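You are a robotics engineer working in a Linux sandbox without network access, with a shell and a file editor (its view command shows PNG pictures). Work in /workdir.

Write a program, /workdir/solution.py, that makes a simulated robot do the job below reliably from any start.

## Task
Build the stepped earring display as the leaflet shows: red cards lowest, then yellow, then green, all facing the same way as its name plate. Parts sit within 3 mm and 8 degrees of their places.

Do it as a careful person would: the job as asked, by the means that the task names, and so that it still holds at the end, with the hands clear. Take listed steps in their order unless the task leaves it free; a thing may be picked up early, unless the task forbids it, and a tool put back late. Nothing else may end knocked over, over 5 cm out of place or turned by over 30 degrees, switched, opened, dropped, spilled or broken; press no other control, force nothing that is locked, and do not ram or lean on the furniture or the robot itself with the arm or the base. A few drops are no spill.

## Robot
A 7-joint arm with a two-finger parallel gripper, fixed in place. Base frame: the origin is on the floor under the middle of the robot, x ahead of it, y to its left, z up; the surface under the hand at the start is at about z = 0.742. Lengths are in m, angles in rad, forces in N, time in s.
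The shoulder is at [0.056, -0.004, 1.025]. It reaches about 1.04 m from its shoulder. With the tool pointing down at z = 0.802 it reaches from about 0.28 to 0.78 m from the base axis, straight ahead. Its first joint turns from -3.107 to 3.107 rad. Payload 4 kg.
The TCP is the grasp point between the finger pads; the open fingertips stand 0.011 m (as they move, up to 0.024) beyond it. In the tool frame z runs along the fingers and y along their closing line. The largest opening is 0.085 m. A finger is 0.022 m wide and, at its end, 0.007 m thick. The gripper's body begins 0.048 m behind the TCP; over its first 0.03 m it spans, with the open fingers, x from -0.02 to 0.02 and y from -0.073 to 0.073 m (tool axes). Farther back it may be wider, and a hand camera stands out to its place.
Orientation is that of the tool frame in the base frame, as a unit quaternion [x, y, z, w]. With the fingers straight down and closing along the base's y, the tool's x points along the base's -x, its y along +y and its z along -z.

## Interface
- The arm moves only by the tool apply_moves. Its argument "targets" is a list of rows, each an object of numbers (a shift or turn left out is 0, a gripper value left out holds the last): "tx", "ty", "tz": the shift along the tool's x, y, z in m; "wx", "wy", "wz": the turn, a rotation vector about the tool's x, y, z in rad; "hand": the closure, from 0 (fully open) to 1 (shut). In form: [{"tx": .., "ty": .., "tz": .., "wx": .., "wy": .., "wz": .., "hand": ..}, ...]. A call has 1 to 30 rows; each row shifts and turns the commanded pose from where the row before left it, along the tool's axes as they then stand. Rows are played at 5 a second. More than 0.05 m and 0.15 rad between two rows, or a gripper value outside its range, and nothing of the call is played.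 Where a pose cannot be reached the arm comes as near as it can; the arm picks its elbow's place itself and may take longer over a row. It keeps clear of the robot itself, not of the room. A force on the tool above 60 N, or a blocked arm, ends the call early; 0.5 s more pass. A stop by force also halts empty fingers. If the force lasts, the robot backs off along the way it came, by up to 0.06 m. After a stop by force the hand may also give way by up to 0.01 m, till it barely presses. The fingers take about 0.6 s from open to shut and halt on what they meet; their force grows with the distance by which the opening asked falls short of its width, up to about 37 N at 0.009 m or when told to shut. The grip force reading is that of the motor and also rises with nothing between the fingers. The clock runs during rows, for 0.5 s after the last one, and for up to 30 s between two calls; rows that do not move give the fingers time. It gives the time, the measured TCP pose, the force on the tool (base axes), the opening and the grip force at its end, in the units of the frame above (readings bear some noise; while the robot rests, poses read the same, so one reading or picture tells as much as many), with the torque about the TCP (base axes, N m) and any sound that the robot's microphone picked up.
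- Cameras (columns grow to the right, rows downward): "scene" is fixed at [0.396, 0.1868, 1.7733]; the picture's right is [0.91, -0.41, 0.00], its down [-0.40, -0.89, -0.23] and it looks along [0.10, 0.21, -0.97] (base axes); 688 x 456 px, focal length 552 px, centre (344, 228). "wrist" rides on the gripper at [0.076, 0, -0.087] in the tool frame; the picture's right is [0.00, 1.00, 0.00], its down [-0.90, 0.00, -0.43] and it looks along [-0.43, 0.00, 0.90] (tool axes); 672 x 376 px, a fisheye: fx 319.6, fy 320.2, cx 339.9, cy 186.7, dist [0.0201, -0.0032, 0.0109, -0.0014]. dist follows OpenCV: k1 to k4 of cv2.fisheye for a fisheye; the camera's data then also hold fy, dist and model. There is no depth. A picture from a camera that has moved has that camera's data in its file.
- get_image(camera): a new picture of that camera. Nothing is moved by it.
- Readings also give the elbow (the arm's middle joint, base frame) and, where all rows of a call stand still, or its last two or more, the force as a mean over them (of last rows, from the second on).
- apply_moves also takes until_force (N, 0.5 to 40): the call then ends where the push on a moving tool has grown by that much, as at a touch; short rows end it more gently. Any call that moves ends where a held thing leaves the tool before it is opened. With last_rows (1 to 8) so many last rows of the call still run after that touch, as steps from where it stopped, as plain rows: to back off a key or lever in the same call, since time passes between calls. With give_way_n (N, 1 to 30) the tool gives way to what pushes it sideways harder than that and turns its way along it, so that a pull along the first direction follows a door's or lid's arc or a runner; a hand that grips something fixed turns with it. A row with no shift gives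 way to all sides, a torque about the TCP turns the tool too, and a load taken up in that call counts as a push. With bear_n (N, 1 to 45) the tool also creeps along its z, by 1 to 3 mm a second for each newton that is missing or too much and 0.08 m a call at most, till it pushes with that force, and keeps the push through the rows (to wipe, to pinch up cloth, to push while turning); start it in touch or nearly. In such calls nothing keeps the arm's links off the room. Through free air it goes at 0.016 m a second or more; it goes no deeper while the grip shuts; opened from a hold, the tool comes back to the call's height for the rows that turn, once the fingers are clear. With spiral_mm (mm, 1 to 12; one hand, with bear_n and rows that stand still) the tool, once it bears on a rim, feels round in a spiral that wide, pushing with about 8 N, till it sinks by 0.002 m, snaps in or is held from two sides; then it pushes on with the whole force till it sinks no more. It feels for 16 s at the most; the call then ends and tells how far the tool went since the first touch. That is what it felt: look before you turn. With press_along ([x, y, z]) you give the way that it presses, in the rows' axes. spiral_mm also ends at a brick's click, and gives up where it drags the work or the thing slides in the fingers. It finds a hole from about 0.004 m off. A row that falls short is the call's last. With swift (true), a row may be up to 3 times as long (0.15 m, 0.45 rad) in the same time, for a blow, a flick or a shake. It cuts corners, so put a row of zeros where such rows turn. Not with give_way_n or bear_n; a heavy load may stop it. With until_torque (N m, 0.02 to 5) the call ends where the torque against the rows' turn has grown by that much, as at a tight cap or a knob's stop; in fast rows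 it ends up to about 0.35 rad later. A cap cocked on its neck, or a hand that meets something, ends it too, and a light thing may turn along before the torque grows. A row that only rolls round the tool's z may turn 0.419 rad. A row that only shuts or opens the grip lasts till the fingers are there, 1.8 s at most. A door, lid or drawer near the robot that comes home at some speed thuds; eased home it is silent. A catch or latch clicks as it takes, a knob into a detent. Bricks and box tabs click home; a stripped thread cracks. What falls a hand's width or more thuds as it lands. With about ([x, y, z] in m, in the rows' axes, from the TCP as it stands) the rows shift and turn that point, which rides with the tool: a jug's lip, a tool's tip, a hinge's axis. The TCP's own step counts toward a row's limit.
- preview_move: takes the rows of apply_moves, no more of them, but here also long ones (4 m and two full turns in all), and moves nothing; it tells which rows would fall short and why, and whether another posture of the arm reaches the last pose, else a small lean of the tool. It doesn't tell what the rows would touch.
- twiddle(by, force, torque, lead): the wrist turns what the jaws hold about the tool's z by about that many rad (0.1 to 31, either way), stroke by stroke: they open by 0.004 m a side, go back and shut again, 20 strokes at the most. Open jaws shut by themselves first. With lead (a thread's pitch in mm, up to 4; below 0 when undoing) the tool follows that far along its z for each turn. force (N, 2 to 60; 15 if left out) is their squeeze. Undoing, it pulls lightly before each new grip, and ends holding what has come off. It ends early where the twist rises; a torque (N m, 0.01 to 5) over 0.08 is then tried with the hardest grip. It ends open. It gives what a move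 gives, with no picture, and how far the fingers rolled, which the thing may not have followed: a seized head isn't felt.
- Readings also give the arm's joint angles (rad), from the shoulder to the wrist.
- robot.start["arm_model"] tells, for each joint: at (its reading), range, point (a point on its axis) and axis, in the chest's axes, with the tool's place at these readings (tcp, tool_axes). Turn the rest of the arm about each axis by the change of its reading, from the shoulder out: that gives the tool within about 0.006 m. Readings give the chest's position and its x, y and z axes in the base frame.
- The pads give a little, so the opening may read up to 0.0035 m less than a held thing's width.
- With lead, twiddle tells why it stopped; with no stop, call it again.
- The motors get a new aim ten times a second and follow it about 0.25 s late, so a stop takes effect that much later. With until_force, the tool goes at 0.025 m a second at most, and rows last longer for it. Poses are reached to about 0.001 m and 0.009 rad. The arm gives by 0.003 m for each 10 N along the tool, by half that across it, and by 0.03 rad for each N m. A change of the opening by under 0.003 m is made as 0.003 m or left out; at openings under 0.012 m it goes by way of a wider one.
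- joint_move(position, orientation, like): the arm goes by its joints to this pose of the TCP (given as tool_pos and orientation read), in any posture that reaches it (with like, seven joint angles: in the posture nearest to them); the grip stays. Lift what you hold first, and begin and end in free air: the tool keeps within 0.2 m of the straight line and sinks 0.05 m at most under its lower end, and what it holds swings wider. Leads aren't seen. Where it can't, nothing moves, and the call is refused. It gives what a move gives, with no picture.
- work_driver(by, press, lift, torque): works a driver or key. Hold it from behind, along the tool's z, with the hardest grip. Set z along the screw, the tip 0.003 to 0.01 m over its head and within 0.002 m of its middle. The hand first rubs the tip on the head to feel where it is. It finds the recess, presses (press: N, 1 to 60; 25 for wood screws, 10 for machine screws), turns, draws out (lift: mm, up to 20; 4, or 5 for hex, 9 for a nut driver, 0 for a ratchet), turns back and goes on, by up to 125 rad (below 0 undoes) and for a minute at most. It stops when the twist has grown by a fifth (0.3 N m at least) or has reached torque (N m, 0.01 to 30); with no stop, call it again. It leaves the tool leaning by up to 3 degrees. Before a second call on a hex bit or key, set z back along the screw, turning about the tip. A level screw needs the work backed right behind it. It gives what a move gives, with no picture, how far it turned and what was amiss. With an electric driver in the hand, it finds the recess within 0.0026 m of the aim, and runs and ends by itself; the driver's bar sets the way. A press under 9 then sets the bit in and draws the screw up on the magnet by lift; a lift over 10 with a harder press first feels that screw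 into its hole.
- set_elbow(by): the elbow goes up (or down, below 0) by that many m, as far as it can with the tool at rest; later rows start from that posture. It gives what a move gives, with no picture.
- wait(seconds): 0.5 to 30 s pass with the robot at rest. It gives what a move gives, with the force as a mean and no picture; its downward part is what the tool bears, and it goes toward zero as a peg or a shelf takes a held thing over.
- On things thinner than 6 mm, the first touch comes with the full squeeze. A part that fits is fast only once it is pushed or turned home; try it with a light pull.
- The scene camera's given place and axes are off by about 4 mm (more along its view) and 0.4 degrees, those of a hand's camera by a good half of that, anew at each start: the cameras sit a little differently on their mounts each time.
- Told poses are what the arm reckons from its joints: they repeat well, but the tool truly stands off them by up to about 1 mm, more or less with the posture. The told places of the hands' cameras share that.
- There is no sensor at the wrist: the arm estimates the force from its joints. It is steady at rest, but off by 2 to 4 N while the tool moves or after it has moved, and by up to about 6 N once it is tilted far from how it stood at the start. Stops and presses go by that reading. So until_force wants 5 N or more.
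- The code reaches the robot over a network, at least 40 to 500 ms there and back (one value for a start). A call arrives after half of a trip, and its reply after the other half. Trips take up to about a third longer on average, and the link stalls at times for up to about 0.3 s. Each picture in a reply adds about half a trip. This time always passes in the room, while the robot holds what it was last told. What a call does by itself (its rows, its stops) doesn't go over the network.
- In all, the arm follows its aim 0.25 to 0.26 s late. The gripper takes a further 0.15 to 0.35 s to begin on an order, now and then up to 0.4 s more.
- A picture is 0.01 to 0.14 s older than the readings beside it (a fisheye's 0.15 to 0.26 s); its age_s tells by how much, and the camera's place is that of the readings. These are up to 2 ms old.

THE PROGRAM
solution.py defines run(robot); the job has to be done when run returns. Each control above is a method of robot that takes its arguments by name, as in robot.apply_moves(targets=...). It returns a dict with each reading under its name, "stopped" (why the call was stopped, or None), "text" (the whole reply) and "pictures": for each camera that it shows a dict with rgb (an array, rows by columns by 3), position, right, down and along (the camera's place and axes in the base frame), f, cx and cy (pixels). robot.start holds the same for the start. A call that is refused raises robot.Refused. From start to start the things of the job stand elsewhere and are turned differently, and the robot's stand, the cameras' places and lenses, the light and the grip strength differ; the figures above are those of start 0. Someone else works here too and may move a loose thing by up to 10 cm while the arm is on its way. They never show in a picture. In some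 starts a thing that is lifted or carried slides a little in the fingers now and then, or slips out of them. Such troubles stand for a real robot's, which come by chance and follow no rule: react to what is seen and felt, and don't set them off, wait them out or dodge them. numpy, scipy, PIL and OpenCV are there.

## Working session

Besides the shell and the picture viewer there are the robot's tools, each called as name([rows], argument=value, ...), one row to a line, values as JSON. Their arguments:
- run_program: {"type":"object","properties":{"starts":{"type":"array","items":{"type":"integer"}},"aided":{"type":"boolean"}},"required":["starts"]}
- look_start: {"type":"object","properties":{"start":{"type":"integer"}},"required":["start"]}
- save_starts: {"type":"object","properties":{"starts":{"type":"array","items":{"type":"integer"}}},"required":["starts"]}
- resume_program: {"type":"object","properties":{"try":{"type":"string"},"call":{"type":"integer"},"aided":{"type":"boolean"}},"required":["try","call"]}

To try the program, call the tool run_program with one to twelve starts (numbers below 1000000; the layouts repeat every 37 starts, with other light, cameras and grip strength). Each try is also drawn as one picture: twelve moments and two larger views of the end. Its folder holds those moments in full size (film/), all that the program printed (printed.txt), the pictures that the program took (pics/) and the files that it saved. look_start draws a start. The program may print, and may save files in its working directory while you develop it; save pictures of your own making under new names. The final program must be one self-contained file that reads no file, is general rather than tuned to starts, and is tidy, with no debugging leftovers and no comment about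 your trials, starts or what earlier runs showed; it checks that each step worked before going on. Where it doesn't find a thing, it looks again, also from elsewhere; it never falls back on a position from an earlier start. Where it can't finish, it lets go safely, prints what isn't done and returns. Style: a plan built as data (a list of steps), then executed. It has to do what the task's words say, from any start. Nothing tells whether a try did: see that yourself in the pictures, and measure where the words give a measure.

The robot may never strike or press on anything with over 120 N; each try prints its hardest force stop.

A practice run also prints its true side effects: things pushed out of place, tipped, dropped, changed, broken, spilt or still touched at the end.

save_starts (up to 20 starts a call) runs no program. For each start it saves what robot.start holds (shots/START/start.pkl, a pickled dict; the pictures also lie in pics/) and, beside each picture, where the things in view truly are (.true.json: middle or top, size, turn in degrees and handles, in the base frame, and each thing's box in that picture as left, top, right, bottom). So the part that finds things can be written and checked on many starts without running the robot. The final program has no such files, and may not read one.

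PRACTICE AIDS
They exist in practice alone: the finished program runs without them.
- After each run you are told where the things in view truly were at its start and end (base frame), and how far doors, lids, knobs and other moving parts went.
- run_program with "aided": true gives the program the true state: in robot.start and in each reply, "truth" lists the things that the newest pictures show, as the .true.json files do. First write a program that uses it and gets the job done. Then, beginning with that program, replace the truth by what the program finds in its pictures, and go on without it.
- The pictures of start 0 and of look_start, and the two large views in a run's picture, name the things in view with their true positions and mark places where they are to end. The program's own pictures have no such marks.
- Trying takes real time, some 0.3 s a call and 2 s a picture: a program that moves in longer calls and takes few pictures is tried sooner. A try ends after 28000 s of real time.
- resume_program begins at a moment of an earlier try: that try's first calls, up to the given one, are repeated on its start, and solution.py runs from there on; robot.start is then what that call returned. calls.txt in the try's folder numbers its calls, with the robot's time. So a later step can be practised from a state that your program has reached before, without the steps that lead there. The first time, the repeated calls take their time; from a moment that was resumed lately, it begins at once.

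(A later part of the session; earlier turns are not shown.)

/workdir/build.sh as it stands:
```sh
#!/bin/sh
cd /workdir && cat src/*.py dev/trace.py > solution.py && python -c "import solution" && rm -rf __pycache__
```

```bash
cd /workdir && sed -n 301,700p src/80_builder.py; cat src/90_plan.py dev/trace.py
```

```text
            arm.follow(swept(start, card, slide.stroke), step=0.005, touch=12.0 if slide.opening else TOUCH)
            print("  slid", mm(distance(arm.aim, start)), "stopped" * bool(arm.reading["stopped"]))  # DEBUG
            card.pose = arm.aim @ inverse(start) @ card.pose
        arm.shift_by(0.012 * UP, step=0.003)
        self.rise()

    def band_is_outward(self, card, grasp):
        """Looks from below at the end of a card that stands out over the edge, face down."""
        self.travel(raised(grasp.pick @ shift(z=-0.04), -0.07), opening=0.0)
        view = self.bench.snap()
        print("  below", view.index, band_share([view], card, []))  # DEBUG
        return band_share([view], card, []) > 0.3

    def work_to_edge(self, card, views, seat, stalls):
        """One step on a lying card's way to the table's edge, where it is taken."""
        top = self.bench.top
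        along, inland, _ = apply(inverse(top.edge), card.middle)
        askew = abs(wrap(place_at_edge(top, 0, 0)[2] - place_of(card)[2]))
        if abs(along - BERTH) > 0.04 or inland > 0.09 or askew > 0.6:
            return self.slide(card, plan_stroke(self.bench, card, place_at_edge(top, BERTH, -0.025)), stalls)
        self.measure_at_edge(views, card)
        stroke = wrap(place_at_edge(top, along, OVERHANG) - place_of(card))
        print("  at edge", mm(0.03 - top.inland(card.middle)), mm(stroke))  # DEBUG
        if top.inland(card.middle) > CARD_HEIGHT / 2 - OVERHANG + 0.003 or askew > 0.1:
            return self.slide(card, stroke, stalls)
        grasp = plan_grasp(self.bench, card, seat)
        print("  grasp %.1f" % grasp.cost)  # DEBUG
        if grasp.cost == np.inf:
            raise Trouble("the hand cannot get at the table's edge")
        if card.pose[2, 1] < 0 or self.band_is_outward(card, grasp):
            return self.take(card, grasp)
        card.pose = turned_over(card)[2].pose
        self.rise()

    def recover(self, part, seat):
        """Works on a fallen part until it stands among the others or is held ready for its seat."""
        bench, family = self.bench, part.shape.family
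        self.rise()
        trail = []
        while len(trail) < 16:
            print("RESCUE", part.kind, self.arm.reading["t"])  # DEBUG
            views = bench.seek(part, [points.mean(0) for points in trail[-1:]])
            stalls = sum(np.abs(part.skin - earlier).max() < 0.008 for earlier in trail)
            trail.append(part.skin)
            if family != "card" and tilt(part.pose) < 0.15 and part.pose[2, 3] < bench.table + 0.005:
                bench.lost.remove(part)
                bench.loose.append(Part(part.kind, raised(levelled(part.pose), bench.table - part.pose[2, 3])))
                return fit_standing(views, bench.loose[-1], bench.others(bench.loose[-1]))
            direct, sideways = plan_grasp(bench, part, seat), plan_side_grasp(bench, part)
            print("  direct %.1f side %.1f" % (direct.cost, sideways.cost))  # DEBUG
            if (direct.cost < np.inf and direct.pick[2, 2] < -0.4
                    and crowding(bench, direct.pick, direct.opening, bench.others()) < BLOCKED):
                self.take(part, direct)
            elif sideways.cost < 2.3 * BLOCKED:
                self.take(part, sideways)
                self.set_down()
                part = bench.lost[-1]
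            elif family == "card" and stalls < 4:
                self.work_to_edge(part, views, seat, stalls)
            else:
                break
            if bench.held:
                return
        raise Trouble(f"the fallen {part.kind} cannot be picked up")

    # seating it

    def height_over(self, seat):
        arm = self.arm  # DEBUG
        print("  down", rel(arm.tool @ self.bench.held.pose, seat), arm.reading["ft_force"], arm.reading["moment"])  # DEBUG
        return (inverse(seat) @ self.arm.tool @ self.bench.held.pose)[2, 3]

    def press_home(self, seat, spiral):
        """Lowers the held part into its seat until it touches. Tells how high over it that is."""
        arm, held = self.arm, self.bench.held
        axis, depth = seat[:3, 2], held.shape.depth
        home = pose(arm.tool[:3, 3] + difference(seat, arm.tool @ held.pose)[0], arm.aim[:3, :3])
        heights = [depth + 0.007, depth + 0.005, *np.arange(depth + 0.0035, -0.008, -0.0012)]
        arm.follow([moved(home, height * axis) for height in heights], step=0.004, touch=SEATING_TOUCH)
        height = self.height_over(seat)
        if spiral and HOME < height < depth + HOME:
            arm.feel_in(-axis)
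            height = self.height_over(seat)
        return height

    def sound(self, seat):
        """Sets the held card on the rail in front of its slot, to find how far it has slid."""
        arm, held = self.arm, self.bench.held
        start = arm.aim
        beside = moved(start, -0.006 * seat[:3, 1])
        if arm.follow([beside, raised(beside, -0.03)], step=0.002, touch=TOUCH):
            slide = (arm.tool @ held.pose)[2, 3] - seat[2, 3] - SLOT_DEPTH
            print("  SLID by touch", mm(slide))  # DEBUG
            held.pose, start = held.pose @ shift(z=-slide), raised(start, slide)
        arm.follow([raised(arm.aim, 0.01), arm.within_reach(start)], step=0.005, rest=2)

    def put(self, kind, place):
        bench, arm, held = self.bench, self.arm, self.bench.held
        self.feel_grip()
        seat, is_card = self.seat(kind, place), held.shape.family == "card"
        option = best_option(bench, held.shape, seat, inverse(held.pose), (LET_GO,), bench.others())
        if option.tool is None:
            raise Trouble(f"the seat of the {kind} is out of reach")
        stance = inverse(seat) @ option.frame
        hover = stance @ shift(z=held.shape.depth + (0.016 if is_card else 0.01))
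        view = self.high_view(option.tool, seat[:3, 3])
        self.follow_held(view)
        self.follow_display([view])
        self.travel(self.seat(kind, place) @ hover @ inverse(held.pose))
        for trial in CARD_TRIALS if is_card else PIN_TRIALS:
            view = bench.snap()
            self.follow_held(view)
            self.follow_display([view])
            if is_card:
                fit([view], [self.bearers(kind, place)], IN_SEAT, bench.others(), radius=2)
            seat = self.seat(kind, place)
            height = self.press_home(seat @ shift(trial.x, trial.y) @ stance, trial.spiral)
            if height < HOME + 0.0015 * (is_card and trial.spiral):
                return self.let_go((seat @ stance)[:3, 2])
            arm.follow([arm.within_reach(seat @ hover @ shift(z=z) @ inverse(held.pose)) for z in (-0.008, 0.008, 0)],
                       step=0.005, rest=2)
            if is_card and (trial.then_sound or height > SLOT_DEPTH + 0.003):
                self.sound(seat)
        raise Trouble(f"the {kind} does not go into its seat")

    def confirm(self, kind, place, views):
        """Whether a part of this kind is in its seat; if so it joins the display."""
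        bench = self.bench
        fit(views, [bench.built], LEVEL, bench.loose)
        part = Part(kind, self.seat(kind, place), slotted=SHAPES[kind].family == "card")
        if part.slotted:
            fit(views, [self.bearers(kind, place)], IN_SEAT, [part, *bench.others()], radius=2)
            part.pose = self.seat(kind, place)
            fit_in_slot(views, part, bench.others())
        else:
            fit(views, [[part]], IN_SEAT, bench.others(), radius=3)
        nominal = bench.base.pose @ shift(*place)  # DEBUG
        print(" PLACED", views[-1].index, rel(part.pose @ shift(z=part.shape.height / 2), nominal @ shift(z=part.shape.height / 2)), "%.2f %.2f" % (agreement(views, [part], bench.others()), agreement(views[-1:], [part], bench.others())))  # DEBUG
        if agreement(views, [part], bench.others()) < {"post": 0.35, "card": 0.42, "rail": 0.68}[part.shape.family]:
            return False
        bench.built.append(part)
        bench.forget_found()
        self.fitted[place] = part
        return True

    def fetch(self, kind, seat):
        """Takes a part for a seat: a fallen one first, and of the rails the nearest, to make room at the base."""
        bench = self.bench
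        if bench.strays(kind) and (self.hopeless[kind] < 3 or not any(part.kind == kind for part in bench.loose)):
            self.hopeless[kind] += 1
            self.recover(bench.strays(kind)[-1], seat)
            self.hopeless[kind] = 0
        if not bench.held:
            plans = [(part, plan_grasp(bench, part, seat)) for part in bench.loose if part.kind == kind]
            plans = [(part, grasp) for part, grasp in plans if grasp.cost < np.inf]
            if not plans:
                raise Trouble(f"no {kind} is found within reach")
            self.take(*min(plans, key=lambda plan: plan[1].cost + 150 * bench.base.gap([plan[0].middle]) * (kind == "rail")))

    def is_seated(self, kind, place):
        """Looks at a part that has just been let go, from close by and from above."""
        seat = self.seat(kind, place)
        aside = -0.055 * np.sign(seat[:3, 1] @ self.arm.outward(seat[:3, 3])) * (SHAPES[kind].family == "card")
        views = [self.bench.snap(), self.high_view(self.arm.aim, apply(seat, (0, aside, 0)), opening=0.06)]
        return self.confirm(kind, place, views)

    def try_to_fit(self, kind, place, attempt):
        """One attempt at a part. After the first, the whole table is looked over anew."""
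        bench = self.bench
        if attempt:
            self.rise()
            views = bench.look_again(attempt)
            if self.confirm(kind, place, views):
                return
            bench.take_stock(views)
        if bench.held and (bench.held.kind != kind or not self.held_for_seat or attempt % 3 == 2):
            self.set_down()
        if not bench.held:
            self.fetch(kind, self.seat(kind, place))
        self.put(kind, place)
        if not self.is_seated(kind, place):
            raise Trouble(f"the {kind} is not seen in its seat")

    def fit_part(self, kind, place):
        if place in self.fitted:
            return
        print(kind, np.array(place), self.arm.reading["t"])  # DEBUG
        needed = {"post": 0, "rail": 2 * (place[2] > BOARD), "card": 1}[SHAPES[kind].family]
        if len(self.bearers(kind, place)) < needed:
            raise Trouble("what it sits on is missing")
        for attempt in range(ATTEMPTS):
            try:
                return self.try_to_fit(kind, place, attempt)
            except Trouble as trouble:
                self.note(trouble)
        raise Trouble(f"{ATTEMPTS} attempts have failed")

    def note(self, trouble):
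        print(f"Noticed: {trouble}.")
        if isinstance(trouble, Dropped):
            self.bench.lose_held()

    def draw_nearer(self):
        """Where the far row is at the end of the arm's reach, pulls the display closer by its rail."""
        bench, arm = self.bench, self.arm
        corners = apply(bench.base.pose, list(itertools.product((-SLOT_PITCH, SLOT_PITCH), (-ROW_PITCH, ROW_PITCH), [0.14])))
        short = max(np.linalg.norm(arm.wrist(tool_pose(corner, 0))) for corner in corners) + 0.015 - arm.span
        cards = [part for part in bench.loose if part.slotted]
        rail = bench.built[-1]
        if short < 0.008 or rail.kind != "rail" or not cards or self.pulled or bench.held:
            return
        way = unit(np.median([card.pose[:3, 1] for card in cards], axis=0))
        way = unit(-np.sign(way @ arm.outward(rail.middle)) * way + 0.08 * unit((rail.middle - cards[0].middle) * [1, 1, 0]))
        outline = apply(bench.base.pose, skin("base"))
        room = min([1.0, *(part.gap(outline + 0.04 * way) for part in bench.loose if not part.slotted)]) + 0.025
        pull = min(1.2 * short, LONGEST_PULL, room) * way
        print("pull", mm(short), mm(room), mm(pull))  # DEBUG
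        grasp = plan_grasp(bench, rail, moved(rail.pose, pull))
        if grasp.cost == np.inf:
            return
        self.grip(rail, grasp)
        start, self.pulled = arm.tool, True
        arm.shift_by(pull, step=0.004, touch=15.0)
        print("pulled", mm(difference(arm.tool, start)[0]), arm.reading["ft_force"], arm.reading["stopped"])  # DEBUG
        arm.shift_by(-0.0012 * way, rest=1)
        carry(bench.built, moved(bench.base.pose, difference(arm.tool, start)[0] * [1, 1, 0]))
        self.let_go(UP)
        views = [bench.snap(), self.high_view(arm.aim, bench.base.middle, opening=0.06)]
        self.follow_display(views)
        fit(views, [[rail]], IN_SEAT, bench.others(), radius=2)

    # finishing

    def inspect(self):
        """Measures the display from close by. A card that is not in its slot counts as lost again."""
        bench = self.bench
        self.withdraw()
        views = bench.look(bench.frame_at(bench.base.middle), CLOSE_UP)
        bench.find_display(views)
        for rail in (part for part in bench.built if part.kind == "rail"):
            fit(views, [[rail]], IN_SEAT, bench.built, radius=2)
        for place, card in self.cards():
            card.pose = self.seat(card.kind, place)
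            fit_in_slot(views, card, bench.others(card))
        for place, card in self.fitted.items():  # DEBUG
            print("CHECK", card.kind, rel(card.pose @ shift(z=card.shape.height / 2), bench.base.pose @ shift(*place) @ shift(z=card.shape.height / 2)), "%.2f" % agreement(views, [card], bench.others(card)))  # DEBUG
        print("LEAN", *["%.0f" % (1000 * tilt(card.pose)) for _, card in self.cards()], "| off", *["%.1f" % (1000 * self.offset(place)) for place, _ in self.cards()])  # DEBUG
        for place, card in self.cards():
            if agreement(views, [card], bench.others(card)) < 0.4:
                bench.built.remove(self.fitted.pop(place))
                bench.lost.append(Part(card.kind, card.pose))

    def cards(self):
        return [(place, part) for place, part in self.fitted.items() if part.slotted]

    def offset(self, place):
        """How far the middle of a fitted part is from where it belongs."""
        part = self.fitted[place]
        return np.linalg.norm(part.middle - apply(self.bench.base.pose, place + part.shape.height / 2 * UP))

    def set_upright(self, place, card):
        """Shuts the fingers loosely round the top of a leaning card, right over its foot."""
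        seat = self.seat(card.kind, place)
        card.pose = seat @ shift(y=-0.0007 * np.sign(card.pose[:3, 2] @ seat[:3, 1]), z=0.004)
        grasp = plan_grasp(self.bench, card, card.pose, spares=(0.022,), pivot=CARD_HEIGHT - 0.011)
        if grasp.cost == np.inf:
            raise Trouble(f"a leaning {card.kind} is out of reach")
        self.approach(card, grasp)
        self.arm.set_opening(card.shape.width + 0.001 + 0.014 * tilt(grasp.origin))
        print("  caged", mm(self.arm.opening), [p for p, _ in self.cards()].index(place), self.arm.reading["ft_force"])  # DEBUG
        self.let_go(grasp.origin[:3, 2])

    def straighten(self):
        for _ in range(ATTEMPTS):
            self.inspect()
            leaning = [(place, card) for place, card in self.cards()
                       if tilt(card.pose) > 0.07 or tilt(card.pose) > 0.03 and self.offset(place) > 0.7 * TOLERANCE]
            if not leaning:
                return
            for place, card in leaning:
                try:
                    self.set_upright(place, card)
                except Trouble as trouble:
                    self.note(trouble)
                    self.rise()

    def check(self):
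        self.inspect()
        faults = [f"a {part.kind} is off its place" for place, part in self.fitted.items()
                  if self.offset(place) > TOLERANCE or tilt(part.pose) > np.radians(8)]
        kinds = [part.kind for part in self.fitted.values()]
        faults += [f"a {kind} is missing" for kind in KIT if kinds.count(kind) < KIT[kind]]
        if faults:
            raise Trouble(", ".join(faults))

    def withdraw(self):
        """Puts down what is still held, and takes the hand clear."""
        self.rise()
        if self.bench.held:
            self.set_down()


# ---------------------------------------------------------------- the plan

PASSES = 3                # how often the plan is gone through at most

Step = namedtuple("Step", "name action arguments")


def fitting(kind, where, x, row, z):
    """The step that fits one part; rows are counted from the name plate: 0, 1, 2."""
    return Step(f"fit the {where} {kind}", Builder.fit_part, (kind, (x, (row - 1) * ROW_PITCH, BOARD + z)))


PLAN = [
    Step("find the parts", Builder.survey, ()),
    *[fitting(kind, where, x, row, 0)
      for kind, row in (("tall post", 2), ("short post", 1))
      for where, x in (("left", -PIN_X), ("right", PIN_X))],
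    fitting("rail", "front", 0, 0, 0),
    Step("draw the display within easy reach", Builder.draw_nearer, ()),
    fitting("rail", "middle", 0, 1, RISE),
    fitting("rail", "back", 0, 2, 2 * RISE),
    *[fitting(kind, where, x, row, row * RISE + SLOT_FLOOR)
      for kind, row in (("green card", 2), ("yellow card", 1), ("red card", 0))
      for where, x in (("left", -SLOT_PITCH), ("middle", 0), ("right", SLOT_PITCH))],
    Step("set the cards upright", Builder.straighten, ()),
    Step("check the display", Builder.check, ()),
]


def execute(builder, plan):
    """Carries out what is still open of a plan. Gives the steps that have failed, with the reasons."""
    failed = []
    for step in plan:
        try:
            if failed:
                builder.rise()
            step.action(builder, *step.arguments)
        except Trouble as trouble:
            builder.note(trouble)
            failed.append(f"{step.name} ({trouble})")
            if not builder.bench.top:
                return [*failed, "all further steps"]
    return failed


def run(robot):
    builder = Builder(robot)
    for _ in range(PASSES):
        failed = execute(builder, PLAN)
        if not failed:
            print("The display is built.")
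            return
        execute(builder, [Step("let go and draw back", Builder.withdraw, ())] * 2)
    print("Not done:", *failed, sep="\n  ")

import pickle as _pickle, sys as _sys, time as _time, traceback as _tb
_LOG=[]
np.set_printoptions(precision=2,suppress=True,linewidth=200)
def _dump(parts): return [(p.kind,p.pose.copy(),p.slotted) for p in parts]
_snap=Bench.snap
def _snap2(self):
    v=_snap(self)
    tag='/'.join(f.name for f in _tb.extract_stack()[-5:-1] if f.name[0] not in '<_')
    v.index=len(_LOG)
    _LOG.append(dict(tag=tag,tool=v.tool,opening=v.opening,mount=self.mount.copy(),held=self.held and (self.held.kind,self.held.pose.copy()),built=_dump(self.built),loose=_dump(self.loose),t=self.arm.reading['t'],eye=v.told[:3,3].copy(),table=self.table,lost=_dump(self.lost)))
    if self.top and not hasattr(self,'_saved'): self._saved=1;_pickle.dump({k:(np.float32(x) if k in('grid','fields') else x) for k,x in self.top.__dict__.items()},open('top.pkl','wb'))
    return v
Bench.snap=_snap2
_ff=find_fallen
def find_fallen(views,lost,near,top,others):
    _LOG[-1]['seek']=([v.index for v in views],lost.kind,lost.pose.copy(),near.copy());out=_ff(views,lost,near,top,others);_LOG[-1]['found']=out.part.pose if out.merit>.42 else None
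    return out
_run=run
class _Spy:
    def __init__(s,r): s.r=r;s.start=r.start;s.Refused=r.Refused;s.n=0;s.f=open('moves.txt','w');s.log=[]
    def __getattr__(s,name):
        def call(**k):
            s.n+=1
            out=getattr(s.r,name)(**k)
            if 'tool_pos' in out:
                s.log.append((s.n,name,k,{a:b for a,b in out.items() if a!='pictures'}))
                print(s.n,name,len(k.get('targets',())),'t',out['t'],np.array(out['tool_pos'])*1000,'q',np.array(out['joint angles']),'F',out['ft_force'],'op',out['opening'],out['stopped'] or '',file=s.f,flush=True)
            elif 'truth' in out: s.log.append((s.n,name,k,{'truth':out['truth']}))
            return out
        return call
def run(robot):
    t0=_time.process_time()
    spy=_Spy(robot);_pickle.dump(robot.start,open('start.pkl','wb'));_out=_sys.stdout;_sys.stdout=open('out.txt','w',buffering=1)
    try: _run(spy)
    except Exception: print(''.join(_tb.format_exc().splitlines(True)[-7:]),spy.log[-1][3].get('text'))
    finally:
        _pickle.dump(spy.log,open('calls.pkl','wb'))
        _pickle.dump(_LOG,open('log.pkl','wb'))
        _sys.stdout=_out
        print('cpu %.0f pics %d'%(_time.process_time()-t0,len(_LOG)))
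```

```bash
cd /workdir && ./build.sh && cp -r src src_v50 && wc solution.py && df -h /workdir | tail -1 && free -m && nproc
```

```text
  2327  13753 117961 solution.py
/dev/vda        252G  7.0G   75G   9% /
               total        used        free      shared  buff/cache   available
Mem:            3984         395        3491          13         339        3588
Swap:              0           0           0
2
```

run_program(starts=[188,190,191,192,198,202,207,209,212,214,217,220])

```text
start 188: the program ran to its end; ended at 1046 s after 497 calls; force stops 0; side effects: none; picture: runs/050_start188/film.png
truly, at the start (base frame, m): display base middle [0.544, 0.471, 0.756], turned -51.0 degrees; short post middle [0.722, 0.174, 0.763], turned -14.0 degrees; short post middle [0.631, 0.315, 0.763], turned -47.0 degrees; tall post middle [0.622, 0.224, 0.778], turned 119.0 degrees; tall post middle [0.739, 0.299, 0.778], turned -46.0 degrees; card rail middle [0.344, 0.29, 0.749], turned -55.0 degrees; card rail middle [0.401, 0.328, 0.749], turned -50.0 degrees; card rail middle [0.489, 0.324, 0.749], turned -50.0 degrees; red earring card middle [0.308, 0.589, 0.776], turned -52.0 degrees; red earring card middle [0.262, 0.455, 0.776], turned -52.0 degrees; red earring card middle [0.403, 0.567, 0.776], turned -52.0 degrees; yellow earring card middle [0.214, 0.515, 0.776], turned -52.0 degrees; yellow earring card middle [0.356, 0.53, 0.776], turned -52.0 degrees; yellow earring card middle [0.402, 0.664, 0.776], turned -52.0 degrees; green earring card middle [0.261, 0.552, 0.776], turned -52.0 degrees; green earring card middle [0.355, 0.627, 0.776], turned -52.0 degrees
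truly, at the end (base frame, m): display base middle [0.516, 0.445, 0.756], turned -51.0 degrees; short post middle [0.582, 0.365, 0.779], turned -109.0 degrees; short post middle [0.449, 0.527, 0.779], turned 37.0 degrees; tall post middle [0.492, 0.562, 0.794], turned 173.0 degrees; tall post middle [0.625, 0.399, 0.794], turned -37.0 degrees; card rail middle [0.559, 0.481, 0.825], turned 130.0 degrees; card rail middle [0.515, 0.445, 0.795], turned 129.0 degrees; card rail middle [0.473, 0.41, 0.765], turned -51.0 degrees; red earring card middle [0.434, 0.457, 0.792], turned -51.0 degrees; red earring card middle [0.474, 0.411, 0.792], turned -51.0 degrees; red earring card middle [0.512, 0.361, 0.792], turned -51.0 degrees; yellow earring card middle [0.477, 0.495, 0.822], turned -51.0 degrees; yellow earring card middle [0.515, 0.446, 0.822], turned -51.0 degrees; yellow earring card middle [0.555, 0.397, 0.822], turned -51.0 degrees; green earring card middle [0.598, 0.434, 0.852], turned -50.0 degrees; green earring card middle [0.559, 0.481, 0.852], turned -50.0 degrees
cpu 76 pics 168

start 190: the program ran to its end; ended at 850 s after 453 calls; force stops 0; side effects: none; picture: runs/050_start190/film.png
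truly, at the start (base frame, m): display base middle [0.559, 0.377, 0.749], turned -54.0 degrees; short post middle [0.737, 0.097, 0.756], turned 2.0 degrees; short post middle [0.653, 0.131, 0.756], turned 65.0 degrees; tall post middle [0.703, 0.232, 0.771], turned -109.0 degrees; tall post middle [0.615, 0.214, 0.771], turned -66.0 degrees; card rail middle [0.372, 0.212, 0.742], turned -59.0 degrees; card rail middle [0.417, 0.254, 0.742], turned -55.0 degrees; card rail middle [0.479, 0.254, 0.742], turned -55.0 degrees; red earring card middle [0.323, 0.547, 0.769], turned -54.0 degrees; red earring card middle [0.271, 0.415, 0.769], turned -54.0 degrees; red earring card middle [0.416, 0.521, 0.769], turned -54.0 degrees; yellow earring card middle [0.226, 0.476, 0.769], turned -54.0 degrees; yellow earring card middle [0.368, 0.485, 0.769], turned -54.0 degrees; yellow earring card middle [0.42, 0.618, 0.769], turned -54.0 degrees; green earring card middle [0.274, 0.512, 0.769], turned -54.0 degrees; green earring card middle [0.371, 0.582, 0.769], turned -54.0 degrees
truly, at the end (base frame, m): display base middle [0.559, 0.377, 0.749], turned -54.0 degrees; short post middle [0.62, 0.292, 0.772], turned -98.0 degrees; short post middle [0.497, 0.462, 0.772], turned 115.0 degrees; tall post middle [0.665, 0.324, 0.787], turned -103.0 degrees; tall post middle [0.542, 0.494, 0.787], turned -60.0 degrees; card rail middle [0.604, 0.409, 0.818], turned -54.0 degrees; card rail middle [0.559, 0.377, 0.788], turned -54.0 degrees; card rail middle [0.514, 0.345, 0.758], turned -54.0 degrees; red earring card middle [0.515, 0.345, 0.785], turned -54.0 degrees; red earring card middle [0.478, 0.395, 0.785], turned -54.0 degrees; red earring card middle [0.551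, 0.295, 0.785], turned -54.0 degrees; yellow earring card middle [0.523, 0.428, 0.815], turned -54.0 degrees; yellow earring card middle [0.559, 0.377, 0.815], turned -54.0 degrees; yellow earring card middle [0.595, 0.327, 0.815], turned -54.0 degrees; green earring card middle [0.603, 0.409, 0.845], turned -54.0 degrees; green earring card middle [0.64, 0.359, 0.845], turned -54.0 degrees
cpu 69 pics 156

start 191: the program ran to its end; ended at 6082 s after 2353 calls; force stops 0; side effects: none; picture: runs/050_start191/film.png
truly, at the start (base frame, m): display base middle [0.63, 0.21, 0.76], turned -66.0 degrees; short post middle [0.521, -0.039, 0.767], turned -166.0 degrees; short post middle [0.611, 0.028, 0.767], turned 39.0 degrees; tall post middle [0.736, -0.041, 0.782], turned 86.0 degrees; tall post middle [0.738, 0.031, 0.782], turned 89.0 degrees; card rail middle [0.395, 0.087, 0.753], turned 114.0 degrees; card rail middle [0.439, 0.181, 0.753], turned -75.0 degrees; card rail middle [0.49, 0.227, 0.753], turned -76.0 degrees; red earring card middle [0.461, 0.469, 0.78], turned -75.0 degrees; red earring card middle [0.365, 0.365, 0.78], turned -75.0 degrees; red earring card middle [0.539, 0.411, 0.78], turned -75.0 degrees; yellow earring card middle [0.345, 0.438, 0.78], turned -75.0 degrees; yellow earring card middle [0.481, 0.396, 0.78], turned -75.0 degrees; yellow earring card middle [0.577, 0.5, 0.78], turned -75.0 degrees; green earring card middle [0.403, 0.454, 0.78], turned -75.0 degrees; green earring card middle [0.519, 0.484, 0.78], turned -75.0 degrees
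truly, at the end (base frame, m): display base middle [0.63, 0.21, 0.76], turned -66.0 degrees; short post middle [0.588, 0.305, 0.783], turned -157.0 degrees; short post middle [0.673, 0.114, 0.783], turned -132.0 degrees; tall post middle [0.723, 0.136, 0.798], turned 80.0 degrees; tall post middle [0.638, 0.328, 0.798], turned 23.0 degrees; card rail middle [0.68, 0.232, 0.829], turned 114.0 degrees; card rail middle [0.63, 0.21, 0.799], turned -66.0 degrees; card rail middle [0.58, 0.187, 0.769], turned -66.0 degrees; red earring card middle [0.605, 0.131, 0.796], turned -66.0 degrees; red earring card middle [0.555, 0.244, 0.796], turned -66.0 degrees; red earring card middle [0.58, 0.186, 0.796], turned -66.0 degrees; yellow earring card middle [0.605, 0.266, 0.826], turned -66.0 degrees; yellow earring card middle [0.631, 0.209, 0.826], turned -66.0 degrees; yellow earring card middle [0.655, 0.154, 0.826], turned -66.0 degrees; green earring card middle [0.68, 0.233, 0.856], turned -66.0 degrees; green earring card middle [0.655, 0.288, 0.856], turned -66.0 degrees
cpu 2184 pics 952

start 192: the program ran to its end; ended at 3717 s after 1326 calls; force stops 0; side effects: none; picture: runs/050_start192/film.png
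truly, at the start (base frame, m): display base middle [0.519, 0.367, 0.764], turned -56.0 degrees; short post middle [0.659, 0.256, 0.771], turned 125.0 degrees; short post middle [0.737, 0.13, 0.771], turned 142.0 degrees; tall post middle [0.617, 0.009, 0.786], turned -16.0 degrees; tall post middle [0.502, 0.029, 0.786], turned 0.0 degrees; card rail middle [0.318, 0.252, 0.757], turned -47.0 degrees; card rail middle [0.396, 0.261, 0.757], turned -56.0 degrees; card rail middle [0.479, 0.221, 0.757], turned -55.0 degrees; red earring card middle [0.321, 0.532, 0.784], turned -56.0 degrees; red earring card middle [0.263, 0.402, 0.784], turned -56.0 degrees; red earring card middle [0.413, 0.501, 0.784], turned -56.0 degrees; yellow earring card middle [0.221, 0.465, 0.784], turned -56.0 degrees; yellow earring card middle [0.363, 0.468, 0.784], turned -56.0 degrees; yellow earring card middle [0.421, 0.598, 0.784], turned -56.0 degrees; green earring card middle [0.271, 0.498, 0.784], turned -56.0 degrees; green earring card middle [0.371, 0.565, 0.784], turned -56.0 degrees
truly, at the end (base frame, m): display base middle [0.519, 0.367, 0.764], turned -56.0 degrees; short post middle [0.46, 0.454, 0.787], turned -51.0 degrees; short post middle [0.577, 0.279, 0.787], turned 133.0 degrees; tall post middle [0.623, 0.31, 0.802], turned -71.0 degrees; tall post middle [0.507, 0.484, 0.802], turned -57.0 degrees; card rail middle [0.564, 0.397, 0.833], turned -56.0 degrees; card rail middle [0.518, 0.366, 0.803], turned -56.0 degrees; card rail middle [0.472, 0.337, 0.773], turned 123.0 degrees; red earring card middle [0.233, 0.563, 0.75], turned -111.0 degrees; red earring card middle [0.438, 0.389, 0.8], turned -57.0 degrees; red earring card middle [0.472,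 0.336, 0.8], turned -56.0 degrees; yellow earring card middle [0.483, 0.418, 0.83], turned -56.0 degrees; yellow earring card middle [0.552, 0.315, 0.83], turned -56.0 degrees; yellow earring card middle [0.518, 0.367, 0.83], turned -57.0 degrees; green earring card middle [0.53, 0.448, 0.86], turned -56.0 degrees; green earring card middle [0.564, 0.397, 0.86], turned -56.0 degrees
cpu 787 pics 492

start 198: the program ran to its end; ended at 2050 s after 917 calls; force stops 0; side effects: none; picture: runs/050_start198/film.png
truly, at the start (base frame, m): display base middle [0.62, 0.063, 0.764], turned -77.0 degrees; short post middle [0.6, -0.144, 0.771], turned 104.0 degrees; short post middle [0.615, -0.207, 0.771], turned 72.0 degrees; tall post middle [0.465, -0.283, 0.786], turned -47.0 degrees; tall post middle [0.768, -0.086, 0.786], turned -124.0 degrees; card rail middle [0.362, 0.081, 0.757], turned -72.0 degrees; card rail middle [0.424, 0.093, 0.757], turned -73.0 degrees; card rail middle [0.486, 0.047, 0.757], turned -75.0 degrees; red earring card middle [0.46, 0.352, 0.784], turned -75.0 degrees; red earring card middle [0.363, 0.248, 0.784], turned -75.0 degrees; red earring card middle [0.537, 0.294, 0.784], turned -75.0 degrees; yellow earring card middle [0.344, 0.321, 0.784], turned -75.0 degrees; yellow earring card middle [0.479, 0.279, 0.784], turned -75.0 degrees; yellow earring card middle [0.576, 0.383, 0.784], turned -75.0 degrees; green earring card middle [0.402, 0.337, 0.784], turned -75.0 degrees; green earring card middle [0.518, 0.368, 0.784], turned -75.0 degrees
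truly, at the end (base frame, m): display base middle [0.621, 0.063, 0.764], turned -77.0 degrees; short post middle [0.597, 0.165, 0.787], turned 88.0 degrees; short post middle [0.503, 0.107, 0.76], turned 11.0 degrees; tall post middle [0.65, 0.179, 0.802], turned -123.0 degrees; tall post middle [0.698, -0.026, 0.802], turned 145.0 degrees; card rail middle [0.362, 0.081, 0.757], turned -72.0 degrees; card rail middle [0.673, 0.076, 0.833], turned -77.0 degrees; card rail middle [0.567, 0.05, 0.773], turned 103.0 degrees; red earring card middle [0.553, 0.111, 0.8], turned -77.0 degrees; red earring card middle [0.568, 0.05, 0.8], turned -77.0 degrees; red earring card middle [0.581, -0.01, 0.8], turned -77.0 degrees; yellow earring card middle [0.344, 0.321, 0.784], turned -75.0 degrees; yellow earring card middle [0.479, 0.279, 0.784], turned -75.0 degrees; yellow earring card middle [0.576, 0.383, 0.784], turned -75.0 degrees; green earring card middle [0.659, 0.137, 0.86], turned -77.0 degrees; green earring card middle [0.688, 0.016, 0.86], turned -77.0 degrees
cpu 317 pics 314

start 202: the program ran to its end; ended at 852 s after 414 calls; force stops 0; side effects: none; picture: runs/050_start202/film.png
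truly, at the start (base frame, m): display base middle [0.415, 0.48, 0.76], turned -40.0 degrees; short post middle [0.473, 0.199, 0.767], turned 57.0 degrees; short post middle [0.58, 0.281, 0.767], turned -128.0 degrees; tall post middle [0.68, 0.352, 0.782], turned -175.0 degrees; tall post middle [0.438, 0.124, 0.782], turned 7.0 degrees; card rail middle [0.247, 0.278, 0.753], turned -41.0 degrees; card rail middle [0.286, 0.328, 0.753], turned -42.0 degrees; card rail middle [0.374, 0.346, 0.753], turned -37.0 degrees; red earring card middle [0.142, 0.557, 0.78], turned -37.0 degrees; red earring card middle [0.129, 0.416, 0.78], turned -37.0 degrees; red earring card middle [0.239, 0.559, 0.78], turned -37.0 degrees; yellow earring card middle [0.069, 0.462, 0.78], turned -37.0 degrees; yellow earring card middle [0.202, 0.511, 0.78], turned -37.0 degrees; yellow earring card middle [0.214, 0.652, 0.78], turned -37.0 degrees; green earring card middle [0.105, 0.509, 0.78], turned -37.0 degrees; green earring card middle [0.178, 0.605, 0.78], turned -37.0 degrees
truly, at the end (base frame, m): display base middle [0.416, 0.48, 0.76], turned -40.0 degrees; short post middle [0.335, 0.547, 0.783], turned 138.0 degrees; short post middle [0.496, 0.413, 0.783], turned 148.0 degrees; tall post middle [0.531, 0.455, 0.798], turned 10.0 degrees; tall post middle [0.37, 0.59, 0.798], turned -32.0 degrees; card rail middle [0.451, 0.523, 0.829], turned 140.0 degrees; card rail middle [0.416, 0.48, 0.799], turned 140.0 degrees; card rail middle [0.381, 0.438, 0.769], turned -40.0 degrees; red earring card middle [0.381, 0.438, 0.796], turned -40.0 degrees; red earring card middle [0.429, 0.398, 0.796], turned -40.0 degrees; red earring card middle [0.333, 0.478, 0.796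], turned -40.0 degrees; yellow earring card middle [0.416, 0.48, 0.826], turned -40.0 degrees; yellow earring card middle [0.368, 0.521, 0.826], turned -40.0 degrees; yellow earring card middle [0.464, 0.441, 0.826], turned -40.0 degrees; green earring card middle [0.499, 0.483, 0.856], turned -40.0 degrees; green earring card middle [0.403, 0.563, 0.856], turned -40.0 degrees
cpu 54 pics 142

start 207: the program ran to its end; ended at 1105 s after 496 calls; force stops 0; side effects: none; picture: runs/050_start207/film.png
truly, at the start (base frame, m): display base middle [0.473, 0.539, 0.745], turned 138.0 degrees; short post middle [0.662, 0.415, 0.752], turned 108.0 degrees; short post middle [0.667, 0.479, 0.752], turned -119.0 degrees; tall post middle [0.586, 0.383, 0.767], turned -154.0 degrees; tall post middle [0.565, 0.299, 0.767], turned -40.0 degrees; card rail middle [0.243, 0.404, 0.738], turned -40.0 degrees; card rail middle [0.296, 0.438, 0.738], turned -42.0 degrees; card rail middle [0.349, 0.468, 0.738], turned -44.0 degrees; red earring card middle [0.175, 0.672, 0.765], turned -42.0 degrees; red earring card middle [0.151, 0.532, 0.765], turned -42.0 degrees; red earring card middle [0.271, 0.666, 0.765], turned -42.0 degrees; yellow earring card middle [0.094, 0.582, 0.765], turned -42.0 degrees; yellow earring card middle [0.231, 0.621, 0.765], turned -42.0 degrees; yellow earring card middle [0.255, 0.761, 0.765], turned -42.0 degrees; green earring card middle [0.134, 0.627, 0.765], turned -42.0 degrees; green earring card middle [0.215, 0.716, 0.765], turned -42.0 degrees
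truly, at the end (base frame, m): display base middle [0.451, 0.507, 0.745], turned 138.0 degrees; short post middle [0.528, 0.437, 0.768], turned -69.0 degrees; short post middle [0.374, 0.578, 0.768], turned -102.0 degrees; tall post middle [0.336, 0.538, 0.783], turned -15.0 degrees; tall post middle [0.492, 0.396, 0.783], turned 98.0 degrees; card rail middle [0.415, 0.467, 0.814], turned -42.0 degrees; card rail middle [0.451, 0.507, 0.784], turned 138.0 degrees; card rail middle [0.488, 0.547, 0.754], turned -42.0 degrees; red earring card middle [0.534, 0.506, 0.781], turned 138.0 degrees; red earring card middle [0.488, 0.548, 0.781], turned 138.0 degrees; red earring card middle [0.443, 0.589, 0.781], turned 138.0 degrees; yellow earring card middle [0.451, 0.507, 0.811], turned 138.0 degrees; yellow earring card middle [0.497, 0.466, 0.811], turned 138.0 degrees; yellow earring card middle [0.405, 0.549, 0.811], turned 138.0 degrees; green earring card middle [0.415, 0.467, 0.841], turned 138.0 degrees; green earring card middle [0.369, 0.509, 0.841], turned 138.0 degrees
cpu 63 pics 161

start 209: the program ran to its end; ended at 1309 s after 654 calls; force stops 0; side effects: none; picture: runs/050_start209/film.png
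truly, at the start (base frame, m): display base middle [0.45, 0.505, 0.747], turned -40.0 degrees; short post middle [0.551, 0.259, 0.754], turned -179.0 degrees; short post middle [0.58, 0.315, 0.754], turned -173.0 degrees; tall post middle [0.585, 0.211, 0.769], turned -38.0 degrees; tall post middle [0.575, 0.369, 0.769], turned -75.0 degrees; card rail middle [0.268, 0.348, 0.74], turned -46.0 degrees; card rail middle [0.337, 0.413, 0.74], turned -43.0 degrees; card rail middle [0.475, 0.186, 0.74], turned -56.0 degrees; red earring card middle [0.216, 0.642, 0.767], turned -49.0 degrees; red earring card middle [0.174, 0.506, 0.767], turned -49.0 degrees; red earring card middle [0.311, 0.623, 0.767], turned -49.0 degrees; yellow earring card middle [0.125, 0.564, 0.767], turned -49.0 degrees; yellow earring card middle [0.265, 0.584, 0.767], turned -49.0 degrees; yellow earring card middle [0.307, 0.72, 0.767], turned -49.0 degrees; green earring card middle [0.17, 0.603, 0.767], turned -49.0 degrees; green earring card middle [0.261, 0.681, 0.767], turned -49.0 degrees
truly, at the end (base frame, m): display base middle [0.45, 0.505, 0.747], turned -39.0 degrees; short post middle [0.369, 0.572, 0.77], turned -113.0 degrees; short post middle [0.53, 0.438, 0.77], turned 103.0 degrees; tall post middle [0.566, 0.481, 0.785], turned -157.0 degrees; tall post middle [0.404, 0.615, 0.785], turned 68.0 degrees; card rail middle [0.45, 0.505, 0.786], turned 140.0 degrees; card rail middle [0.414, 0.463, 0.756], turned -39.0 degrees; card rail middle [0.485, 0.548, 0.816], turned -40.0 degrees; red earring card middle [0.464, 0.425, 0.783], turned -39.0 degrees; red earring card middle [0.366, 0.502, 0.783], turned -40.0 degrees; red earring card middle [0.415, 0.463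, 0.783], turned -39.0 degrees; yellow earring card middle [0.402, 0.544, 0.813], turned -40.0 degrees; yellow earring card middle [0.449, 0.505, 0.813], turned -40.0 degrees; yellow earring card middle [0.498, 0.466, 0.813], turned -39.0 degrees; green earring card middle [0.485, 0.548, 0.843], turned -39.0 degrees; green earring card middle [0.533, 0.508, 0.843], turned -40.0 degrees
cpu 136 pics 226

start 212: the program ran to its end; ended at 697 s after 390 calls; force stops 0; side effects: none; picture: runs/050_start212/film.png
truly, at the start (base frame, m): display base middle [0.343, 0.512, 0.756], turned -33.0 degrees; short post middle [0.418, 0.24, 0.763], turned -19.0 degrees; short post middle [0.446, 0.306, 0.763], turned 115.0 degrees; tall post middle [0.554, 0.51, 0.778], turned -8.0 degrees; tall post middle [0.496, 0.392, 0.778], turned 94.0 degrees; card rail middle [0.224, 0.272, 0.749], turned -29.0 degrees; card rail middle [0.213, 0.356, 0.749], turned -37.0 degrees; card rail middle [0.277, 0.405, 0.749], turned -34.0 degrees; red earring card middle [0.063, 0.569, 0.776], turned -35.0 degrees; red earring card middle [0.057, 0.427, 0.776], turned -35.0 degrees; red earring card middle [0.16, 0.575, 0.776], turned -35.0 degrees; yellow earring card middle [-0.005, 0.471, 0.776], turned -35.0 degrees; yellow earring card middle [0.126, 0.526, 0.776], turned -35.0 degrees; yellow earring card middle [0.132, 0.668, 0.776], turned -35.0 degrees; green earring card middle [0.029, 0.52, 0.776], turned -35.0 degrees; green earring card middle [0.098, 0.618, 0.776], turned -35.0 degrees
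truly, at the end (base frame, m): display base middle [0.343, 0.512, 0.756], turned -33.0 degrees; short post middle [0.431, 0.455, 0.779], turned -98.0 degrees; short post middle [0.255, 0.57, 0.779], turned -158.0 degrees; tall post middle [0.461, 0.501, 0.794], turned 34.0 degrees; tall post middle [0.286, 0.616, 0.794], turned 109.0 degrees; card rail middle [0.373, 0.558, 0.825], turned -33.0 degrees; card rail middle [0.343, 0.513, 0.795], turned 147.0 degrees; card rail middle [0.313, 0.466, 0.765], turned 147.0 degrees; red earring card middle [0.314, 0.467, 0.792], turned -33.0 degrees; red earring card middle [0.261, 0.5, 0.792], turned -33.0 degrees; red earring card middle [0.366, 0.434, 0.792], turned -33.0 degrees; yellow earring card middle [0.395, 0.479, 0.822], turned -33.0 degrees; yellow earring card middle [0.291, 0.546, 0.822], turned -33.0 degrees; yellow earring card middle [0.343, 0.513, 0.822], turned -33.0 degrees; green earring card middle [0.373, 0.558, 0.852], turned -33.0 degrees; green earring card middle [0.424, 0.523, 0.852], turned -33.0 degrees
cpu 50 pics 136

start 214: the program ran to its end; ended at 2085 s after 894 calls; force stops 0; side effects: none; picture: runs/050_start214/film.png
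truly, at the start (base frame, m): display base middle [0.54, 0.39, 0.756], turned -45.0 degrees; short post middle [0.544, 0.134, 0.763], turned -70.0 degrees; short post middle [0.605, 0.105, 0.763], turned -58.0 degrees; tall post middle [0.705, 0.293, 0.778], turned 35.0 degrees; tall post middle [0.691, 0.176, 0.778], turned 168.0 degrees; card rail middle [0.363, 0.193, 0.749], turned -49.0 degrees; card rail middle [0.369, 0.283, 0.749], turned -56.0 degrees; card rail middle [0.442, 0.297, 0.749], turned -47.0 degrees; red earring card middle [0.294, 0.525, 0.776], turned -51.0 degrees; red earring card middle [0.247, 0.391, 0.776], turned -51.0 degrees; red earring card middle [0.388, 0.504, 0.776], turned -51.0 degrees; yellow earring card middle [0.2, 0.45, 0.776], turned -51.0 degrees; yellow earring card middle [0.341, 0.466, 0.776], turned -51.0 degrees; yellow earring card middle [0.387, 0.6, 0.776], turned -51.0 degrees; green earring card middle [0.247, 0.488, 0.776], turned -51.0 degrees; green earring card middle [0.34, 0.563, 0.776], turned -51.0 degrees
truly, at the end (base frame, m): display base middle [0.54, 0.39, 0.756], turned -45.0 degrees; short post middle [0.467, 0.464, 0.779], turned 110.0 degrees; short post middle [0.613, 0.315, 0.779], turned -43.0 degrees; tall post middle [0.652, 0.354, 0.794], turned 20.0 degrees; tall post middle [0.505, 0.503, 0.794], turned 123.0 degrees; card rail middle [0.579, 0.429, 0.825], turned -45.0 degrees; card rail middle [0.54, 0.39, 0.795], turned -45.0 degrees; card rail middle [0.501, 0.351, 0.765], turned -45.0 degrees; red earring card middle [0.458, 0.396, 0.792], turned -46.0 degrees; red earring card middle [0.545, 0.307, 0.792], turned -45.0 degrees; red earring card middle [0.503, 0.352,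 0.792], turned -45.0 degrees; yellow earring card middle [0.584, 0.346, 0.822], turned -45.0 degrees; yellow earring card middle [0.497, 0.434, 0.822], turned -45.0 degrees; yellow earring card middle [0.54, 0.39, 0.822], turned -45.0 degrees; green earring card middle [0.624, 0.385, 0.852], turned -45.0 degrees; green earring card middle [0.58, 0.429, 0.852], turned -45.0 degrees
cpu 393 pics 313

start 217: the program ran to its end; ended at 856 s after 424 calls; force stops 0; side effects: none; picture: runs/050_start217/film.png
truly, at the start (base frame, m): display base middle [0.448, 0.406, 0.758], turned -59.0 degrees; short post middle [0.594, 0.235, 0.765], turned 127.0 degrees; short post middle [0.563, 0.176, 0.765], turned 30.0 degrees; tall post middle [0.635, 0.33, 0.78], turned 59.0 degrees; tall post middle [0.499, 0.15, 0.78], turned 5.0 degrees; card rail middle [0.283, 0.223, 0.751], turned -57.0 degrees; card rail middle [0.304, 0.299, 0.751], turned -47.0 degrees; card rail middle [0.35, 0.318, 0.751], turned -50.0 degrees; red earring card middle [0.206, 0.552, 0.778], turned -50.0 degrees; red earring card middle [0.162, 0.417, 0.778], turned -50.0 degrees; red earring card middle [0.301, 0.532, 0.778], turned -50.0 degrees; yellow earring card middle [0.114, 0.476, 0.778], turned -50.0 degrees; yellow earring card middle [0.255, 0.494, 0.778], turned -50.0 degrees; yellow earring card middle [0.298, 0.629, 0.778], turned -50.0 degrees; green earring card middle [0.16, 0.514, 0.778], turned -50.0 degrees; green earring card middle [0.252, 0.591, 0.778], turned -50.0 degrees
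truly, at the end (base frame, m): display base middle [0.448, 0.406, 0.758], turned -59.0 degrees; short post middle [0.394, 0.496, 0.781], turned 143.0 degrees; short post middle [0.501, 0.316, 0.781], turned -164.0 degrees; tall post middle [0.549, 0.344, 0.796], turned -104.0 degrees; tall post middle [0.44, 0.524, 0.796], turned 6.0 degrees; card rail middle [0.494, 0.434, 0.827], turned 121.0 degrees; card rail middle [0.448, 0.406, 0.797], turned -59.0 degrees; card rail middle [0.4, 0.378, 0.767], turned 121.0 degrees; red earring card middle [0.4, 0.378, 0.794], turned -59.0 degrees; red earring card middle [0.368, 0.43, 0.794], turned -59.0 degrees; red earring card middle [0.433, 0.325, 0.794], turned -59.0 degrees; yellow earring card middle [0.48, 0.354, 0.824], turned -59.0 degrees; yellow earring card middle [0.416, 0.459, 0.824], turned -59.0 degrees; yellow earring card middle [0.448, 0.407, 0.824], turned -59.0 degrees; green earring card middle [0.527, 0.381, 0.854], turned -59.0 degrees; green earring card middle [0.494, 0.434, 0.854], turned -59.0 degrees
cpu 64 pics 147

start 220: the program ran to its end; ended at 1032 s after 460 calls; force stops 0; side effects: none; picture: runs/050_start220/film.png
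truly, at the start (base frame, m): display base middle [0.556, 0.416, 0.746], turned -63.0 degrees; short post middle [0.659, 0.144, 0.753], turned 144.0 degrees; short post middle [0.535, 0.184, 0.753], turned -73.0 degrees; tall post middle [0.828, 0.281, 0.768], turned -135.0 degrees; tall post middle [0.525, 0.236, 0.768], turned -157.0 degrees; card rail middle [0.338, 0.28, 0.739], turned -47.0 degrees; card rail middle [0.372, 0.333, 0.739], turned -54.0 degrees; card rail middle [0.412, 0.378, 0.739], turned -53.0 degrees; red earring card middle [0.295, 0.602, 0.766], turned -54.0 degrees; red earring card middle [0.242, 0.471, 0.766], turned -54.0 degrees; red earring card middle [0.388, 0.576, 0.766], turned -54.0 degrees; yellow earring card middle [0.197, 0.532, 0.766], turned -54.0 degrees; yellow earring card middle [0.339, 0.541, 0.766], turned -54.0 degrees; yellow earring card middle [0.392, 0.672, 0.766], turned -54.0 degrees; green earring card middle [0.246, 0.567, 0.766], turned -54.0 degrees; green earring card middle [0.343, 0.637, 0.766], turned -54.0 degrees
truly, at the end (base frame, m): display base middle [0.545, 0.406, 0.746], turned -62.0 degrees; short post middle [0.497, 0.499, 0.769], turned -39.0 degrees; short post middle [0.594, 0.314, 0.769], turned -75.0 degrees; tall post middle [0.643, 0.339, 0.784], turned 132.0 degrees; tall post middle [0.546, 0.525, 0.784], turned 5.0 degrees; card rail middle [0.595, 0.432, 0.815], turned 118.0 degrees; card rail middle [0.545, 0.406, 0.785], turned 118.0 degrees; card rail middle [0.496, 0.38, 0.755], turned -62.0 degrees; red earring card middle [0.497, 0.38, 0.782], turned -63.0 degrees; red earring card middle [0.468, 0.436, 0.782], turned -62.0 degrees; red earring card middle [0.525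, 0.326, 0.782], turned -63.0 degrees; yellow earring card middle [0.545, 0.407, 0.812], turned -62.0 degrees; yellow earring card middle [0.517, 0.461, 0.812], turned -62.0 degrees; yellow earring card middle [0.574, 0.352, 0.812], turned -62.0 degrees; green earring card middle [0.566, 0.488, 0.842], turned -63.0 degrees; green earring card middle [0.624, 0.377, 0.842], turned -63.0 degrees
cpu 60 pics 156
```

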